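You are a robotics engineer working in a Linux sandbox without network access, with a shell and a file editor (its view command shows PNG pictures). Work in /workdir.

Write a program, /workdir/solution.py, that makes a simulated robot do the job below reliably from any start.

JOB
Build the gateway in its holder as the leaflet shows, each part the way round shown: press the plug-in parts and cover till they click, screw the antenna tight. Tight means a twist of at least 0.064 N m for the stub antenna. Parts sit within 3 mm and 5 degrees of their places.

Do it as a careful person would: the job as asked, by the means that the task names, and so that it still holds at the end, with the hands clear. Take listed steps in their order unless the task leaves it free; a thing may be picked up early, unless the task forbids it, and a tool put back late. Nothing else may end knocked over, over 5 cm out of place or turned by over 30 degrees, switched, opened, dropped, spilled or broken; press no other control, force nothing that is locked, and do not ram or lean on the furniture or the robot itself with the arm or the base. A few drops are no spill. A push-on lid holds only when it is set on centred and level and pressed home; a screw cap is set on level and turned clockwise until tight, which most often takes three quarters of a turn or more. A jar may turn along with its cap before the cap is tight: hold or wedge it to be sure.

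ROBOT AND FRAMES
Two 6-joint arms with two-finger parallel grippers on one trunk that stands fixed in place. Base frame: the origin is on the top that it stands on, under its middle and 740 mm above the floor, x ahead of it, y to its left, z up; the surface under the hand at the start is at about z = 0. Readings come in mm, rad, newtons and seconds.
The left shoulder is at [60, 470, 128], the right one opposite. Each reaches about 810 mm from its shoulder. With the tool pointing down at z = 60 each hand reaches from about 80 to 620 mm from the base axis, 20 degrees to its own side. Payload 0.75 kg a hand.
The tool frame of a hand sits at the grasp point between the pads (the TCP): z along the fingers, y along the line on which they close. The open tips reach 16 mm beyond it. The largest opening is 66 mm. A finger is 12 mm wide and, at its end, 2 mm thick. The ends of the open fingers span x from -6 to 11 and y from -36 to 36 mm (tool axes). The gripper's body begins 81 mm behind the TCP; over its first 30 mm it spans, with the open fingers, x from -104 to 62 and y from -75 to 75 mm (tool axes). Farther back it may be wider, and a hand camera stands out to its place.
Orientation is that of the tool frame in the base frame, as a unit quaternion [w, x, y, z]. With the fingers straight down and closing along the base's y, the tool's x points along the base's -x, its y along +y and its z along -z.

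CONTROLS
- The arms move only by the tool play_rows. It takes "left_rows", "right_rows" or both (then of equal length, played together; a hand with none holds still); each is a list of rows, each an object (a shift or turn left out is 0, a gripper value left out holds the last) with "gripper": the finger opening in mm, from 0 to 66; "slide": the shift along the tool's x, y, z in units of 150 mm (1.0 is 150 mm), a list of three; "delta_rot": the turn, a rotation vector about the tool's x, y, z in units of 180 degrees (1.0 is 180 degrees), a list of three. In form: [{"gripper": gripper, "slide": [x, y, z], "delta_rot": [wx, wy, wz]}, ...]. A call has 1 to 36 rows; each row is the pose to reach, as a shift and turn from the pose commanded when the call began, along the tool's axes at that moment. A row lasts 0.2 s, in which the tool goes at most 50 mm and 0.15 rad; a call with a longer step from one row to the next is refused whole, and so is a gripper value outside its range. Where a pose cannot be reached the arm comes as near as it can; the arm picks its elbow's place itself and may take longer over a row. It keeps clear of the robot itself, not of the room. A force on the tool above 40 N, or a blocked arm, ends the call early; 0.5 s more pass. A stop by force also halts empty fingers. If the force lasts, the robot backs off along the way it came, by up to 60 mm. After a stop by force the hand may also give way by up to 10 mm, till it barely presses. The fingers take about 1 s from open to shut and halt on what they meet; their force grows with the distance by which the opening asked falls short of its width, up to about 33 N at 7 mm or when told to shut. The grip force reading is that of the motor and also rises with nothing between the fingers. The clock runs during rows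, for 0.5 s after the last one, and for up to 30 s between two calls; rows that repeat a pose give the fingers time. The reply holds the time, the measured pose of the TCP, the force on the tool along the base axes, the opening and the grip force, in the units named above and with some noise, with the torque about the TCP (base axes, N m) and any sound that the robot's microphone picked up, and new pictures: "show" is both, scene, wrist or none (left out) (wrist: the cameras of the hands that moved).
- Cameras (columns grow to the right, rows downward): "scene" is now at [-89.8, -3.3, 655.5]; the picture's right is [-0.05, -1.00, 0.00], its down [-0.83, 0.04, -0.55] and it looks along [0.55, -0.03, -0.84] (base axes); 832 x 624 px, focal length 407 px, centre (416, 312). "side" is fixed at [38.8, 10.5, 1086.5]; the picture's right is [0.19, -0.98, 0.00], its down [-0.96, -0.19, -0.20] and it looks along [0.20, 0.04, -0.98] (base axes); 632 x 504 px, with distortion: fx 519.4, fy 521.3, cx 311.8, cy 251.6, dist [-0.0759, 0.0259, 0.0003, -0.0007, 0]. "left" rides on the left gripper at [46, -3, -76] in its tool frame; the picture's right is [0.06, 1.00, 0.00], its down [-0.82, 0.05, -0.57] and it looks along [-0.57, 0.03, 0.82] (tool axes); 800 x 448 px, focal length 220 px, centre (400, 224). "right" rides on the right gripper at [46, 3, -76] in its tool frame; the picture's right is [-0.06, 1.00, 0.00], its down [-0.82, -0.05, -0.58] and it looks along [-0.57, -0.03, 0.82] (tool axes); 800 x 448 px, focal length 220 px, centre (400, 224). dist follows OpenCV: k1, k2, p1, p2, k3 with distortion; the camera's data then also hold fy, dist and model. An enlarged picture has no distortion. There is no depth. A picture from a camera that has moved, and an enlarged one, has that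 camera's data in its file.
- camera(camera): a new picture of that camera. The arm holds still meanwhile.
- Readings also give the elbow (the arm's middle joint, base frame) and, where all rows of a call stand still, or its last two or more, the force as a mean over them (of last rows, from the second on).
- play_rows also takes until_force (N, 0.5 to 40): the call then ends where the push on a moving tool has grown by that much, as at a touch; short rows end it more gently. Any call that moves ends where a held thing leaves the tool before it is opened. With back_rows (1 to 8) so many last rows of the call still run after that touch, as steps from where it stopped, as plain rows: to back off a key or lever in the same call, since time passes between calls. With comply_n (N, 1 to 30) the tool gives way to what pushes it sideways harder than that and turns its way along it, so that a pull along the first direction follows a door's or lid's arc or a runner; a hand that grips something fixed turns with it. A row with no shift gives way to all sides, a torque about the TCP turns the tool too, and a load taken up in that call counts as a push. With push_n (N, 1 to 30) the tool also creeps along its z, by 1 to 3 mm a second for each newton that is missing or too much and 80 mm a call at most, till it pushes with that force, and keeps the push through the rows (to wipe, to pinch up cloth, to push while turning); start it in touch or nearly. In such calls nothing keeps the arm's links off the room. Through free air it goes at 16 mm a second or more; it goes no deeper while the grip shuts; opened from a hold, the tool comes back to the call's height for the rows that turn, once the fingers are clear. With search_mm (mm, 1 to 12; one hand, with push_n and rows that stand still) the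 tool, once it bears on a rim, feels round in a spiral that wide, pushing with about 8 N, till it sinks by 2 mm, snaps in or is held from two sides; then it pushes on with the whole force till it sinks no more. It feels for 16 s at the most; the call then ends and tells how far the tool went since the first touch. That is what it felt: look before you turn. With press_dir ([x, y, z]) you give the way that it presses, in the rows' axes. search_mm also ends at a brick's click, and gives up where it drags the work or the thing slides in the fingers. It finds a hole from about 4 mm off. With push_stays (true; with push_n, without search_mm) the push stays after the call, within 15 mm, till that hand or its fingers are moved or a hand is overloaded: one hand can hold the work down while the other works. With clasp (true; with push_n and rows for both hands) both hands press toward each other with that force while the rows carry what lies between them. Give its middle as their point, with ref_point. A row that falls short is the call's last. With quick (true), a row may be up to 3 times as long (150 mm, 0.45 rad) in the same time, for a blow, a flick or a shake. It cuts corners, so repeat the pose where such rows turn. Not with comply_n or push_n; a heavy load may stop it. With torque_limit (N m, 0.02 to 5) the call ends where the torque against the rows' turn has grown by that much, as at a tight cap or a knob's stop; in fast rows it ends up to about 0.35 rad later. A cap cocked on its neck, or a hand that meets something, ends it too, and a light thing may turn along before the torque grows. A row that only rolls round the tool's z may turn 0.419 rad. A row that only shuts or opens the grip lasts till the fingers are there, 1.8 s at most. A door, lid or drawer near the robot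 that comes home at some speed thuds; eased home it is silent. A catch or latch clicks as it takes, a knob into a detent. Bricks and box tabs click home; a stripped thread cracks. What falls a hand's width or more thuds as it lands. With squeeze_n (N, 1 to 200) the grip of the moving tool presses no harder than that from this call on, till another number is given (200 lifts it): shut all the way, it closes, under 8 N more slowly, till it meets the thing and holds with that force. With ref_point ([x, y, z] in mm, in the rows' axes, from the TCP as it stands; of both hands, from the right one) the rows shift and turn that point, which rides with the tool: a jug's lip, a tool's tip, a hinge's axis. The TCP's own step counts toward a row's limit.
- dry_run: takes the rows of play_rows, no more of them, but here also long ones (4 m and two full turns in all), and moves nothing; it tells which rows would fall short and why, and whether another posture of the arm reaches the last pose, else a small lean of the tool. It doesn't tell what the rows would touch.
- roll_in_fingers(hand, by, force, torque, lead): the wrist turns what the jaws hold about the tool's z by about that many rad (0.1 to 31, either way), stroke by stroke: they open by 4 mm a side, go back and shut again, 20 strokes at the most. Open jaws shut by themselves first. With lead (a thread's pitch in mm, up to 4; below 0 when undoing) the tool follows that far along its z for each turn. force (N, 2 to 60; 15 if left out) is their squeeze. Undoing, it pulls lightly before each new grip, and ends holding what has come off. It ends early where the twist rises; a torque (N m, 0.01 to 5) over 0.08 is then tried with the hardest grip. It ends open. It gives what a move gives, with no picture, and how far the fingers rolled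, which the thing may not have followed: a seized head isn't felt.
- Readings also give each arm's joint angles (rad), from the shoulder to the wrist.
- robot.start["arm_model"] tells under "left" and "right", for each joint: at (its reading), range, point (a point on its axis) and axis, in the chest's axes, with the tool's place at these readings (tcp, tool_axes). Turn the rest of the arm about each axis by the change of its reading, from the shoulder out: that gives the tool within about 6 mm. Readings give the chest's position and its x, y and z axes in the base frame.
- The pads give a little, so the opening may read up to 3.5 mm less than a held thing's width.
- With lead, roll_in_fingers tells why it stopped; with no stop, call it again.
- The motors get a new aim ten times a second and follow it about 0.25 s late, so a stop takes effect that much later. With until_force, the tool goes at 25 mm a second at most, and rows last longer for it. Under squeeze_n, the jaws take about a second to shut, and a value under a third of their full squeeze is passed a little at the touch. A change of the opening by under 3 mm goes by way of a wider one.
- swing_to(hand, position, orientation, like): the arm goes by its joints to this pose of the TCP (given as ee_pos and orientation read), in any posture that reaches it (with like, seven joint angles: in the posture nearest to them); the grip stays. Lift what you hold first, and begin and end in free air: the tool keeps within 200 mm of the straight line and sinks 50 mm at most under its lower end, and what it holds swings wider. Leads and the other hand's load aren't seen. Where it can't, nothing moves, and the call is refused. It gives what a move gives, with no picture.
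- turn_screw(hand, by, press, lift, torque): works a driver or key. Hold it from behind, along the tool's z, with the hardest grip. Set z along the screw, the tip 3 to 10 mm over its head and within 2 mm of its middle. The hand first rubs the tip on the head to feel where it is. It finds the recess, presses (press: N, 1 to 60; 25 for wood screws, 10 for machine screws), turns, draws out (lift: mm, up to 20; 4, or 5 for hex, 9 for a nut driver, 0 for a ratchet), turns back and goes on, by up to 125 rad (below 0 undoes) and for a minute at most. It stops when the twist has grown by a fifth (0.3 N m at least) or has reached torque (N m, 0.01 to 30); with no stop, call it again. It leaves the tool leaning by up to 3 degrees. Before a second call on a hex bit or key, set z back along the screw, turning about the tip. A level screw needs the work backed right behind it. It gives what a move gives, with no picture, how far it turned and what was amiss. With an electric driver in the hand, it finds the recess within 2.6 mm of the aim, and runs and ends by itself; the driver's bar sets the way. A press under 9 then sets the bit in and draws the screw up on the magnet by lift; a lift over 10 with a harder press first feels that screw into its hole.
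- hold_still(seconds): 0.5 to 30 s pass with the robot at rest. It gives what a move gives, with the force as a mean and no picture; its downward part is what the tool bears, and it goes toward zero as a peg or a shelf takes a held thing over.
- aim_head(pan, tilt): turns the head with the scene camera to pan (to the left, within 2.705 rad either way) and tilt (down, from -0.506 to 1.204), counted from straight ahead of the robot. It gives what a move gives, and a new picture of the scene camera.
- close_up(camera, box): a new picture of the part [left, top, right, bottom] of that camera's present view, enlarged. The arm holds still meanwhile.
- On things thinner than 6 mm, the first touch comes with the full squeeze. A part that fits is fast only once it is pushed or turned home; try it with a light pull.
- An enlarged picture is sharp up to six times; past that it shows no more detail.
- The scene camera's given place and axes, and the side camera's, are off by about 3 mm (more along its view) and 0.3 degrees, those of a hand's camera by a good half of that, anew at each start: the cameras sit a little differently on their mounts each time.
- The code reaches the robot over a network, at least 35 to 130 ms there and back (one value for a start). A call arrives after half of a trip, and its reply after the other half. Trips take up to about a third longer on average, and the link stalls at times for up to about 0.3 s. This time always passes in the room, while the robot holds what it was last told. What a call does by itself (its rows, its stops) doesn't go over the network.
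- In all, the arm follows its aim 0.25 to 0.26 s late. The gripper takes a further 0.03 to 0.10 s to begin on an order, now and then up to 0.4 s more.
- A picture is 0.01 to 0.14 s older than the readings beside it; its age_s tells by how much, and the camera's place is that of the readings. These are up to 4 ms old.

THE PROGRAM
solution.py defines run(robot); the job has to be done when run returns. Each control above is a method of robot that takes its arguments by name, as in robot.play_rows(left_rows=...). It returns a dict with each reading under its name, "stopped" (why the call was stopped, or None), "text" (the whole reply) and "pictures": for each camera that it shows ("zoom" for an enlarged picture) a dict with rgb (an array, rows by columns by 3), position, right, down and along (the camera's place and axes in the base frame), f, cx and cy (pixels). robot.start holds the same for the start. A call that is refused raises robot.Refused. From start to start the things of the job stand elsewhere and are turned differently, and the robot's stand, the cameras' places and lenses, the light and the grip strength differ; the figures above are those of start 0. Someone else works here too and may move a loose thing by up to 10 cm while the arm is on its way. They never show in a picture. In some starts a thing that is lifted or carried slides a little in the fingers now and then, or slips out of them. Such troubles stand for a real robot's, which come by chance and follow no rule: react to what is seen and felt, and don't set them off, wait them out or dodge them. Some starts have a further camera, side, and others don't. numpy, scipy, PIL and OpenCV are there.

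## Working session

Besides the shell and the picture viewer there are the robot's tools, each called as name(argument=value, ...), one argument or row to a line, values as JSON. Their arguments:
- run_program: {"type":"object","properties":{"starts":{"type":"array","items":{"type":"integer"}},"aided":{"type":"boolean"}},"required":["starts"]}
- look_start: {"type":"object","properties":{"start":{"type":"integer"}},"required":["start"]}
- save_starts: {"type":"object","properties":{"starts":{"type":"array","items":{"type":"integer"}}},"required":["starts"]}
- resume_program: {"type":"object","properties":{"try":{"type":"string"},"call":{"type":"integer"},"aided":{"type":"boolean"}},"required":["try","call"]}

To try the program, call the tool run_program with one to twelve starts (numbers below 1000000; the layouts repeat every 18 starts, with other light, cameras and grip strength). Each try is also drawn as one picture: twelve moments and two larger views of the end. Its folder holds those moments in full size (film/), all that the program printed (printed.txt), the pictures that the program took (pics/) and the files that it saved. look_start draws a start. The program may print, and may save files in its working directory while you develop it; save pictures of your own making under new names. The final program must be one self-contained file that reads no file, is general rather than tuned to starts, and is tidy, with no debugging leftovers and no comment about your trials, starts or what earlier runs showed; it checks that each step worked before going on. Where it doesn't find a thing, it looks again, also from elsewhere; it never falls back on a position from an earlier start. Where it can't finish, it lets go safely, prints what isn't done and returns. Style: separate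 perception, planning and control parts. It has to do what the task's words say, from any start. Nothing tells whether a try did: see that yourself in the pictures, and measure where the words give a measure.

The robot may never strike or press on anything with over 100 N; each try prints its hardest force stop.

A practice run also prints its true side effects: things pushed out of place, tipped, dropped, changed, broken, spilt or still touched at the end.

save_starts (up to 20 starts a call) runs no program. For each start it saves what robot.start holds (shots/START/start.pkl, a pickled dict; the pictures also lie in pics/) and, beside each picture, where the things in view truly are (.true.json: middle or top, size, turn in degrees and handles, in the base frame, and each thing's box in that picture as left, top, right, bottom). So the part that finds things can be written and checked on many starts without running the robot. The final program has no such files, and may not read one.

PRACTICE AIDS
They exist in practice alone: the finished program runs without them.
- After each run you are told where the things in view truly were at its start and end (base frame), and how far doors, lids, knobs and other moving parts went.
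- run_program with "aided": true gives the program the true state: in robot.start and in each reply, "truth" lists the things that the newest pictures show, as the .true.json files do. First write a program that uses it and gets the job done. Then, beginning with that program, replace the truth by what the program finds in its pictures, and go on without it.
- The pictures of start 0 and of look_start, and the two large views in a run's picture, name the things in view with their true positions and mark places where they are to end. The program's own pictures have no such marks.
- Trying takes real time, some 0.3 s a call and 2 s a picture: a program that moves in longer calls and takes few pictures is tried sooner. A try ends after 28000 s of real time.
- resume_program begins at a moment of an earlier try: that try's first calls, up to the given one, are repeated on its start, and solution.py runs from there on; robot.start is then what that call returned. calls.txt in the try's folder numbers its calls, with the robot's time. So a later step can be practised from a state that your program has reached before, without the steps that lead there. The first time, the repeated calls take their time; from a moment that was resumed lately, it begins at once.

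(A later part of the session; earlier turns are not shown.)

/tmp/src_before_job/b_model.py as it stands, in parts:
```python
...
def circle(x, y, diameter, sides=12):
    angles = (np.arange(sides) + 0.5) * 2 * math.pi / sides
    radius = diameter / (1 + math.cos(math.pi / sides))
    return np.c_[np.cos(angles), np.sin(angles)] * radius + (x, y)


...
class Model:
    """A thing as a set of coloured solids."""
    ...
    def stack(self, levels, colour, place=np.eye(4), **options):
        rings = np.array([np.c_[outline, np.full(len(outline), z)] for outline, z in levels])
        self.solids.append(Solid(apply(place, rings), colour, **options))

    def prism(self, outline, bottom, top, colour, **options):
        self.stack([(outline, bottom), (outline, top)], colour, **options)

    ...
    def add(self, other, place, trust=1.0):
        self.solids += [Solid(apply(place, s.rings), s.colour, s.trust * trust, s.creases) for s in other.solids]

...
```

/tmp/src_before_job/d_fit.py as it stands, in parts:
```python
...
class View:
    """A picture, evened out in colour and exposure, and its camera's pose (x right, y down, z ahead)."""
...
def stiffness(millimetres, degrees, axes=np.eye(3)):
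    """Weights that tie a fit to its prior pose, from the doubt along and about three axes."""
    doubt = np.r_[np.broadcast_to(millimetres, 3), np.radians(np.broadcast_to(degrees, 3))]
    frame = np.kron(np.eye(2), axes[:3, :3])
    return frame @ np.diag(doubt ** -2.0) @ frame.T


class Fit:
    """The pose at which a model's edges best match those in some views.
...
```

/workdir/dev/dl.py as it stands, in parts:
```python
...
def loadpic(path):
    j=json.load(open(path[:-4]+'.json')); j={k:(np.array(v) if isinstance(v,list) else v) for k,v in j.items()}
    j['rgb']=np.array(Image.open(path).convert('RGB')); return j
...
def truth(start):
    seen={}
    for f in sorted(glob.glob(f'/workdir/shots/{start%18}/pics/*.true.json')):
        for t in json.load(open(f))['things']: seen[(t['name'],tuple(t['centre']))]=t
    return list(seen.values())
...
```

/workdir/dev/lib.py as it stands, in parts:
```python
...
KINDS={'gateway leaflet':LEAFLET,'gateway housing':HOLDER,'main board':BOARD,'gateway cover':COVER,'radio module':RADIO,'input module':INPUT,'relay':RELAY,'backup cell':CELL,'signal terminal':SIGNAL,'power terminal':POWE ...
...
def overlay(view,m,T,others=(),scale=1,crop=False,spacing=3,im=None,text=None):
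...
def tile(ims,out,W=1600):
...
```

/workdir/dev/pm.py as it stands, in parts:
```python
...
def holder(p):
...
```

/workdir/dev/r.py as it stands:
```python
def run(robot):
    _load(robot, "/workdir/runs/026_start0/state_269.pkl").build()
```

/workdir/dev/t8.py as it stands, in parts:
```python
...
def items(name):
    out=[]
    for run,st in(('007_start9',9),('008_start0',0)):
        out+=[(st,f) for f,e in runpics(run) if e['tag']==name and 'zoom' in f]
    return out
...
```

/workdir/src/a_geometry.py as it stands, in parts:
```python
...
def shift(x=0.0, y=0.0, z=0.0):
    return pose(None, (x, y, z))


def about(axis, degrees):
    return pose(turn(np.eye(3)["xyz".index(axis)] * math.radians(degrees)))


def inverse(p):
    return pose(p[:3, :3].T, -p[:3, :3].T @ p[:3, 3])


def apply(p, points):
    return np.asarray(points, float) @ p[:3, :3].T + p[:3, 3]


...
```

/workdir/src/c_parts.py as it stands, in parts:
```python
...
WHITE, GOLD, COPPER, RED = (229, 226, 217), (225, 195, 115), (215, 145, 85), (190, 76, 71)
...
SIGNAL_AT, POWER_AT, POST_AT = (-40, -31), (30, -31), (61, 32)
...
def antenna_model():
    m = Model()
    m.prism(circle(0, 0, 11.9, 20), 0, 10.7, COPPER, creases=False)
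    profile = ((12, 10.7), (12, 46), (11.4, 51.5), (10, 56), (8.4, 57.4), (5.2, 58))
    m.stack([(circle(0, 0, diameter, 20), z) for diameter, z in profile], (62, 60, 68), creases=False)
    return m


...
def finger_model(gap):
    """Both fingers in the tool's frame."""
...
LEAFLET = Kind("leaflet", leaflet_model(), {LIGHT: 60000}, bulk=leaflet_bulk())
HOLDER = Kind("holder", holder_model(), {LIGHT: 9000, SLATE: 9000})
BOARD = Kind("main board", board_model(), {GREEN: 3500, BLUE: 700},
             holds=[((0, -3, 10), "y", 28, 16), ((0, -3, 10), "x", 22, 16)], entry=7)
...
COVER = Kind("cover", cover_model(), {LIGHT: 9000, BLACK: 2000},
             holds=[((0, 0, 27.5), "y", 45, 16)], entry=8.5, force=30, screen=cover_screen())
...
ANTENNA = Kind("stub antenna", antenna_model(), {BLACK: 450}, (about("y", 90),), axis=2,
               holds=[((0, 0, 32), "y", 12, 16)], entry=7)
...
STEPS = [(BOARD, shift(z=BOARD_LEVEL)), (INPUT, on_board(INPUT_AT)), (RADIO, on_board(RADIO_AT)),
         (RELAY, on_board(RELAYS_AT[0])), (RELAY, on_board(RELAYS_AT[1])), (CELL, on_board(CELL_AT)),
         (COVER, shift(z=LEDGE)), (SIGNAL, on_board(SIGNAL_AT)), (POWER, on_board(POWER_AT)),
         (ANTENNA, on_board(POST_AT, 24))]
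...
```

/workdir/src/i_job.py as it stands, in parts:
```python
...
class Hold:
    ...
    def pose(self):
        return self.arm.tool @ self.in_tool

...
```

resume_program(
  try="026_start0",
  call=269,
  aided=true,
)

```text
start 0: the program ran to its end; ended at 850 s after 251 calls; force stops 0; side effects: none; picture: runs/029_start0/film.png
truly, at the start (base frame, mm): main board middle [116.0, 268.0, 16.0], turned -177.0 degrees; radio module middle [247.0, -271.0, 13.0], turned 177.0 degrees; input module middle [424.0, -56.0, 7.0], turned -85.0 degrees; relay middle [458.0, -233.0, 8.0], turned 176.0 degrees; relay middle [411.0, 48.0, 8.0], turned 66.0 degrees; backup cell middle [413.0, 101.0, 7.0], turned 47.0 degrees; gateway cover middle [366.0, 261.0, 19.0], turned 9.0 degrees; signal terminal middle [449.0, -4.0, 13.0], turned -156.0 degrees; power terminal middle [150.0, -278.0, 13.0], turned 110.0 degrees; stub antenna middle [371.0, -360.0, 35.0], turned -92.0 degrees; gateway housing middle [279.0, 0.0, 16.0], turned -90.0 degrees; gateway leaflet middle [613.0, 55.0, 133.0], turned -96.0 degrees; kitting mat middle [299.0, -282.0, 8.0], turned -92.0 degrees
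truly, at the end (base frame, mm): main board middle [280.0, 1.0, 33.0], turned -90.0 degrees; radio module middle [277.0, 48.0, 27.0], turned -89.0 degrees; input module middle [277.0, -46.0, 27.0], turned -90.0 degrees; relay middle [310.0, -27.0, 28.0], turned 90.0 degrees; relay middle [309.0, 9.0, 28.0], turned -90.0 degrees; backup cell middle [309.0, 45.0, 27.0], turned -90.0 degrees; gateway cover middle [280.0, 0.0, 35.0], turned -90.0 degrees; signal terminal middle [249.0, 40.0, 33.0], turned -90.0 degrees; power terminal middle [250.0, -30.0, 33.0], turned -90.0 degrees; stub antenna middle [313.0, -60.0, 70.0], turned 172.0 degrees; kitting mat middle [299.0, -282.0, 8.0], turned -92.0 degrees
stub antenna: it is not where it was
725.6 SURVEY leaflet [591 54 132] | holder [278 -5 12] | stub an [348 -71 9] lean91
725.6 STATE 459
725.6 plan stub antenna [319 -67 9] right w12 open18 tilt90 STAGE[80 -160 6] cost 48.0 2.5s
734.7  fixed o021 0.65 n104 [-0.6 -0.6 1.1][0.3 -0.4 -0.5] doubt [0.71 0.53]
734.7  lying o022 LOST
Setback with the stub antenna: it is not where it was
744.2 SURVEY leaflet [591 54 132] | holder [278 -5 12] | stub an [348 -71 9] lean91
744.2 STATE 468
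744.2 plan stub antenna [319 -67 9] right w12 open18 tilt90 STAGE[80 -160 6] cost 48.0 2.3s
752.9  fixed o023 0.65 n105 [0.1 -0.2 -0.2][0.1 0.0 0.0] doubt [0.73 0.54]
752.9  lying o024 LOST
Setback with the stub antenna: it is not where it was
762.4 SURVEY leaflet [591 54 132] | holder [278 -5 12] | stub an [348 -71 9] lean91
762.4 STATE 477
762.4 plan stub antenna [319 -67 9] right w12 open18 tilt90 STAGE[80 -160 6] cost 48.0 2.7s
771.7  fixed o025 0.64 n102 [-0.1 0.3 -0.0][-0.0 0.0 0.1] doubt [0.70 0.54]
771.7  lying o026 LOST
Setback with the stub antenna: it is not where it was
781.3 SURVEY leaflet [591 54 132] | holder [278 -5 12] | stub an [337 -68 32]
781.3 STATE 486
781.3 plan stub antenna [337 -68 3] right w12 open28 tilt0 seat cost 0.0 1.5s
789.5  fixed o027 0.78 n121 [0.2 1.2 -0.1][-0.6 -0.0 0.8] doubt [0.76 0.66]
789.5  lying o028 LOST
Setback with the stub antenna: it is not where it was
798.9 SURVEY leaflet [591 54 132] | holder [278 -5 12] | stub an [348 -71 9] lean91
798.9 STATE 495
798.9 plan stub antenna [320 -67 9] right w12 open18 tilt90 STAGE[80 -160 6] cost 47.8 2.1s
807.5  fixed o029 0.67 n109 [-0.1 -1.1 0.6][0.5 0.1 -0.8] doubt [0.67 0.51]
807.5  lying o030 LOST
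Setback with the stub antenna: it is not where it was
816.9 SURVEY leaflet [591 54 132] | holder [278 -5 12] | stub an [337 -69 33]
816.9 STATE 504
816.9 plan stub antenna [336 -69 4] right w12 open28 tilt0 seat cost 0.0 1.3s
824.8  fixed o031 0.75 n198 [0.3 0.4 -1.0][-0.2 0.1 0.5] doubt [0.30 0.31]
824.8  lying o032 LOST
Setback with the stub antenna: it is not where it was
832.7 SURVEY leaflet [591 54 132] | holder [278 -5 12] | stub an [338 -69 33]
832.7 STATE 512
832.7 plan stub antenna [339 -70 4] right w12 open28 tilt0 seat cost 0.0 1.4s
840.8  fixed o033 0.74 n171 [-0.1 0.1 -0.1][-0.0 0.1 0.0] doubt [0.31 0.35]
840.8  lying o034 LOST
Setback with the stub antenna: it is not where it was
848.4 SURVEY leaflet [591 54 132] | holder [278 -5 12] | stub an [348 -71 9] lean91
Not fitted: stub antenna
```

```bash
cd /workdir; cut -c1-200 runs/029_start0/printed.txt | sed -n 15,42p
```

```text
436.0  touch [-0.5 0.2 3.8][-0.2 0.0 0.1] F [1.6 2.8 12.0]
437.1 relaxed 43.0 -8.0 0 roll 1.549 lag -1.0 F [1 2 2] 0.02 33.4
458.7 turn 42.0 56.0 0 roll 2.608 lag 1.2 F [-4 -7 1] 0.1 5.5
482.9 turn 42.0 119.0 0 roll 2.607 lag 2.6 F [-2 -2 1] 0.11 7.4
507.1 turn 41.0 -177.0 0 roll 2.606 lag 3.1 F [-4 -6 0] 0.07 7.1
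524.1 turn 41.0 161.0 0 roll -2.200 lag 7.6 F [-1 -2 1] 0.1 5.0
525.9 turn 41.0 138.0 0 roll -1.804 lag 9.4 F [-2 -4 -0] 0.11 5.2
527.7 turn 41.0 115.0 0 roll -1.403 lag 5.5 F [-3 -4 -1] 0.08 5.2
529.5 turn 41.0 93.0 0 roll -1.007 lag 6.9 F [-1 -2 1] 0.13 4.8
531.2 turn 41.0 70.0 0 roll -0.607 lag 5.9 F [-2 -3 -0] 0.1 5.0
533.0 turn 41.0 47.0 0 roll -0.210 lag 7.3 F [2 1 4] 0.11 5.0
534.8 turn 41.0 24.0 0 roll 0.192 lag 5.5 F [2 1 3] 0.11 4.8
536.6 turn 41.0 2.0 0 roll 0.594 lag 4.2 F [4 5 5] 0.08 5.3
538.4 turn 41.0 -21.0 1 roll 0.990 lag 10.2 F [4 7 4] 0.07 4.5
540.1 turn 41.0 -44.0 1 roll 1.394 lag 8.1 F [2 3 3] 0.07 5.0
541.9 turn 41.0 -67.0 0 roll 1.795 lag 9.9 F [4 5 4] 0.03 5.1
543.7 turn 41.0 -90.0 0 roll 2.203 lag 4.5 F [-0 0 0] 0.04 4.7
545.5 turn 41.0 -113.0 0 roll 2.606 lag 3.3 F [0 -2 -0] 0.1 5.1
561.6 turn 41.0 -136.0 0 roll -2.197 lag 5.0 F [-2 -4 -1] 0.08 14.9
563.4 turn 41.0 -158.0 0 roll -1.798 lag 3.6 F [-4 -9 0] 0.06 15.0
565.1 turn 41.0 -175.0 0 roll -1.409 lag 11.7 F [2 3 2] 0.21 14.3
566.9 turn 41.0 -179.0 0 roll -1.006 lag 6.6 F [0 0 1] 0.2 14.5
568.7 turn 41.0 -179.0 0 roll -0.612 lag 10.4 F [-0 0 -0] 0.18 13.7
570.5 turn 40.0 -179.0 0 roll -0.211 lag 8.6 F [4 7 4] 0.16 14.4
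572.3 turn 41.0 -179.0 0 roll 0.191 lag 6.7 F [3 2 1] 0.16 14.7
574.0 turn 41.0 -179.0 0 roll 0.588 lag 10.4 F [3 2 0] 0.21 14.4
575.8 turn 41.0 -179.0 0 roll 0.994 lag 6.1 F [3 3 2] 0.14 14.1
577.6 turn 41.0 -179.0 0 roll 1.394 lag 8.2 F [2 -1 2] 0.17 15.3
```

```bash
cd /workdir; cut -c1-250 runs/029_start0/printed.txt | sed -n 43,72p
```

```text
579.4 turn 41.0 -179.0 0 roll 1.798 lag 7.5 F [-2 -5 0] 0.16 14.0
581.2 turn 41.0 -179.0 0 roll 2.200 lag 7.3 F [2 1 2] 0.16 14.7
583.0 turn 41.0 -179.0 0 roll 2.602 lag 7.0 F [-1 -2 -0] 0.15 14.1
599.0 turn 40.0 171.0 0 roll -2.202 lag 9.4 F [3 2 3] 0.18 33.1
600.8 turn 40.0 171.0 0 roll -1.807 lag 12.7 F [3 2 4] 0.25 32.6
602.6 turn 40.0 171.0 0 roll -1.408 lag 10.8 F [1 -3 3] 0.22 33.4
602.6   text: stopped in row 5 (right hand): the held thing left the tool; the commanded pose is now the measured one
Setback with the stub antenna: the right arm was stopped: stopped in row 5 (right hand): the held thing left the tool; the commanded pose is now the measured one
610.8 SURVEY leaflet [591 54 132] | holder [278 -5 12] | stub an [337 -68 32]
610.8 STATE 400
610.8 plan stub antenna [338 -69 3] right w12 open28 tilt0 seat cost 0.0 1.2s
618.2  fixed o007 0.77 n121 [-1.2 1.5 0.7][-0.5 -0.0 0.3] doubt [0.80 0.67]
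618.2  lying o008 LOST
Setback with the stub antenna: it is not where it was
625.7 SURVEY leaflet [591 54 132] | holder [278 -5 12] | stub an [348 -71 9] lean91
625.7 STATE 408
625.7 plan stub antenna [319 -67 9] right w12 open18 tilt90 STAGE[80 -160 6] cost 48.0 2.2s
634.3  fixed o009 0.65 n106 [-0.2 -1.3 0.5][0.4 0.0 -0.7] doubt [0.65 0.50]
634.3  lying o010 LOST
Setback with the stub antenna: it is not where it was
643.5 SURVEY leaflet [591 54 132] | holder [278 -5 12] | stub an [338 -69 32]
643.5 STATE 417
643.5 plan stub antenna [338 -70 3] right w12 open28 tilt0 seat cost 0.0 1.3s
651.1  fixed o011 0.73 n150 [0.3 0.5 -0.5][-0.3 0.1 0.5] doubt [0.34 0.39]
651.1  lying o012 LOST
Setback with the stub antenna: it is not where it was
658.5 SURVEY leaflet [591 54 132] | holder [278 -5 12] | stub an [348 -71 9] lean91
658.5 STATE 425
658.5 plan stub antenna [319 -67 9] right w12 open18 tilt90 STAGE[80 -160 6] cost 48.0 2.2s
667.1  fixed o013 0.65 n105 [-0.6 -0.6 0.6][0.4 -0.1 -0.7] doubt [0.68 0.53]
```

```bash
cd /workdir; cat > dev/rp.py <<'EOF'
from lib import *
BY={k.name:k for k in KINDS.values()}
ORDER=[LEAFLET,HOLDER]+[k for k,_ in STEPS]
class Rec:
    def __init__(s,run,r,files):
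        s.__dict__.update(r); s.run=run; s.file=files[r['pic']-1]
        s.kind=next((k for k in BY.values() if s.name.endswith(k.name)),None); s.fingers=[(finger_model(s.gap),s.tool)]
        s.holder=s.things[1][0]
    @property
    def view(s): return View(loadpic(s.file),s.balance,s.cam)
    def assembly(s,for_kind=None):
        m=Model(); m.add(HOLDER.model,np.eye(4),1.0 if for_kind in (None,BOARD,COVER) else .1)
        for (k,seat),(p,f) in zip(STEPS,s.things[2:]):
            if f: m.add(k.model,seat,.5 if k.small else 1.)
        return m
    def others(s): return [(k.model,p) for k,(p,f) in zip(ORDER,s.things) if p is not None and (f or k is not s.kind)]
    def err(s,place,kind=None):
        kind=kind or s.kind; n=int(s.run.split('start')[1]); H=[t for t in truth(n) if t['name']=='gateway housing'][0]
        H=shift(H['centre'][0]+1,H['centre'][1],0)@about('z',H['yaw']); c=apply(H@inverse(s.holder)@place,kind.corners); mid=(c.min(0)+c.max(0))/2
        T=[t for t in s.truth or [] if KINDS.get(t['name']) is kind]
        return min((t['centre']-mid for t in T),key=np.linalg.norm) if T else np.full(3,np.nan)
def recs(n):
    d=glob.glob('/workdir/runs/%03d_*'%n)[0]; R=pickle.load(open(d+'/rec.pkl','rb'))
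    files=sorted((f for f in glob.glob(d+'/pics/*.png') if not f.split('/')[-1].startswith('000')),key=lambda f:int(f.split('/')[-1].split('_')[0]))
    return [Rec(d.split('/')[-1],r,files) for r in R]
np.set_printoptions(precision=1,suppress=True,linewidth=200)
EOF
cat > dev/a2.py <<'EOF'
from rp import *
R=[r for r in recs(28) if r.kind is ANTENNA and r.pose[2,3]>20]; V=[r.view for r in R]
def am(d,b,hb,prof):
    m=Model(); m.prism(circle(0,0,b,20),0,hb,COPPER,creases=False)
    m.stack([(circle(0,0,dd,20),z) for dd,z in [(d,hb)]+prof],(62,60,68),creases=False); return m
for name,m in dict(now=ANTENNA.model,a=am(12.3,12.2,10.7,[(12.3,46),(11.7,51.5),(10.3,56),(8.6,57.4),(5.4,58)]),b=am(12,11.9,10.7,[(12,50),(11.6,54),(10.6,56.5),(9,57.6),(6,58)]),
   c=am(12,12,12,[(12,46),(11.4,51.5),(10,56),(8.4,57.4),(5.2,58)]),d=am(12.1,12.1,11,[(12.1,48),(11.5,53),(10.4,56.5),(8.8,57.6),(6,58)])).items():
    E=[];S=[]
    for r,v in zip(R,V):
        f=Fit(m,[(v,r.fingers)],r.pose,stiffness(5,2),(8,5,3,3),spacing=4.); E.append(r.err(f.pose)); S.append(f.score)
    print(name,np.array(E)[:,2],np.round(S,2))
r=R[4]; ims=[]
for r,v in list(zip(R,V))[3:7]:
    T=r.holder@shift(*POST_AT,41); ims.append(overlay(v,ANTENNA.model,T,r.fingers,scale=2,crop=True))
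tile(ims,'/workdir/view/a.png')
EOF
cd dev; python3 a2.py
```

```text
now [ 3.2 -2.4 -1.3 -1.4 -1.2 -2.  -2.4 -1. ] [0.2 0.9 0.8 0.8 0.9 0.9 0.9 0.9]
a [ 4.1 -1.4  0.4  0.1  0.8  0.1 -0.4  1.2] [0.2 0.8 0.8 0.8 0.9 0.9 0.9 0.9]
b [ 3.3 -0.9  0.3 -0.3  0.3 -0.4  0.2  1.6] [0.2 0.9 0.8 0.8 0.9 0.9 0.9 0.9]
c [ 4.6 -3.8 -1.6 -1.9 -1.4 -1.9 -2.8 -1.1] [0.2 0.9 0.8 0.8 0.9 0.9 0.9 0.9]
d [ 5.3 -1.3  0.4 -0.1  0.4  0.  -0.5  1.1] [0.2 0.9 0.8 0.8 0.9 0.9 0.9 0.9]
```

View /workdir/view/a.png

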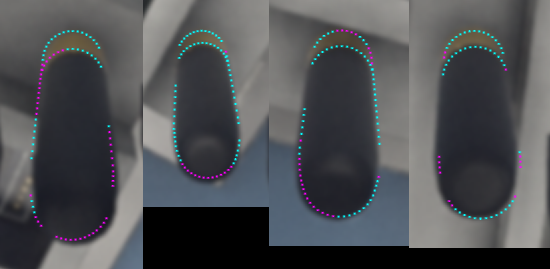

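```bash
cd /workdir; python3 - <<'EOF'
p='src/c_parts.py'; s=open(p).read()
s=s.replace('''circle(0, 0, 11.9, 20), 0, 10.7, COPPER''','''circle(0, 0, 12.1, 20), 0, 11, COPPER''')
s=s.replace("((12, 10.7), (12, 46), (11.4, 51.5), (10, 56), (8.4, 57.4), (5.2, 58))","((12.1, 11), (12.1, 48), (11.5, 53), (10.4, 56.5), (8.8, 57.6), (6, 58))")
open(p,'w').write(s)
EOF
cd dev; cat > a3.py <<'EOF'
from rp import *
for r in recs(28)[:9]:
    p=loadpic(r.file); print(r.n,r.name,r.file[-14:],p['position'],r.cam[:3,3])
EOF
python3 a3.py; ls ../runs/028_start0/pics | head -20 | tr '\n' ' '
```

```text
1 lyingstub antenna s/312_zoom.png [273.4 -39.8 178.2] [ 396.2 -326.2  169.3]
2 againstub antenna s/314_zoom.png [ 405.  -326.5  170.9] [ 387.2 -319.7  154. ]
3 heldstub antenna s/316_zoom.png [ 396.  -319.6  155.4] [271.8 -40.1 200.4]
4 fixed s/324_zoom.png [277.  -38.5 199.2] [271.8 -40.1 200.4]
5 heldstub antenna s/325_zoom.png [277.  -38.5 199.2] [272.3 -40.2 177. ]
6 fixed s/327_zoom.png [277.3 -37.4 176.1] [272.3 -40.2 177. ]
7 fixed /337_scene.png [-89.8  -3.3 655.5] [353.2 -46.8 171.2]
8 againstub antenna s/341_zoom.png [358.7 -43.1 171.4] [353.9 -46.6 170.6]
9 fixed /370_scene.png [-89.8  -3.3 655.5] [352.9 -47.9 170.5]
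312_zoom.json 312_zoom.png 314_zoom.json 314_zoom.png 316_zoom.json 316_zoom.png 324_zoom.json 324_zoom.png 325_zoom.json 325_zoom.png 327_zoom.json 327_zoom.png 328_zoom.json 328_zoom.png 337_scene.json 337_scene.png 341_zoom.json 341_zoom.png 342_zoom.json 342_zoom.png 
```

```bash
cd /workdir/dev; python3 - <<'EOF'
s=open('rp.py').read()
s=s.replace("    return [Rec(","""    def cost(k):
        try: return sum(np.linalg.norm(json.load(open(files[k+r['pic']-1][:-4]+'.json'))['position']-r['cam'][:3,3]) for r in R[:12])
        except IndexError: return 1e9
    files=files[min(range(3),key=cost):]
    return [Rec(""")
open('rp.py','w').write(s)
s=open('a2.py').read()
s=s.replace("dict(now=ANTENNA.model,","dict(now=ANTENNA.model,old=am(12,11.9,10.7,[(12,46),(11.4,51.5),(10,56),(8.4,57.4),(5.2,58)]),e=am(12.2,12.1,11,[(12.2,50),(11.6,54),(10.6,56.5),(9,57.6),(6,58)]),")
s=s.replace("T=r.holder@shift(*POST_AT,41); ims.append(overlay(v,ANTENNA.model,T,r.fingers,scale=2,crop=True))","T=Fit(ANTENNA.model,[(v,r.fingers)],r.pose,stiffness(5,2),(8,5,3,3),spacing=4.).pose; ims.append(overlay(v,ANTENNA.model,T,r.fingers,scale=2.5,crop=True,spacing=6))")
open('a2.py','w').write(s)
EOF
python3 a2.py
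```

```text
now [-0.9 -1.1 -0.3 -0.7 -1.1 -1.6 -1.5 -0.1] [0.9 0.9 0.8 0.9 1.  0.9 0.9 0.8]
old [-2.9 -3.5 -1.9 -2.1 -3.1 -3.5 -3.6 -2.2] [0.9 0.8 0.8 0.8 0.9 0.9 0.9 0.8]
e [ 0.4  0.4  0.7  0.3  0.1 -0.3  0.1  1.5] [0.9 0.9 0.8 0.8 0.9 0.9 0.8 0.8]
a [-0.9 -1.4 -0.  -0.2 -0.3 -0.8 -1.   0.4] [0.9 0.8 0.8 0.8 0.9 0.9 0.9 0.8]
b [-0.2 -0.1 -0.3 -0.6 -1.5 -1.8 -1.1  0.2] [0.9 0.8 0.8 0.8 0.9 0.8 0.8 0.8]
c [-4.4 -3.7 -2.2 -2.3 -3.  -3.4 -3.7 -2.3] [0.8 0.8 0.8 0.8 0.9 0.9 0.8 0.7]
d [-0.9 -1.1 -0.3 -0.7 -1.1 -1.6 -1.5 -0.1] [0.9 0.9 0.8 0.9 1.  0.9 0.9 0.8]
```

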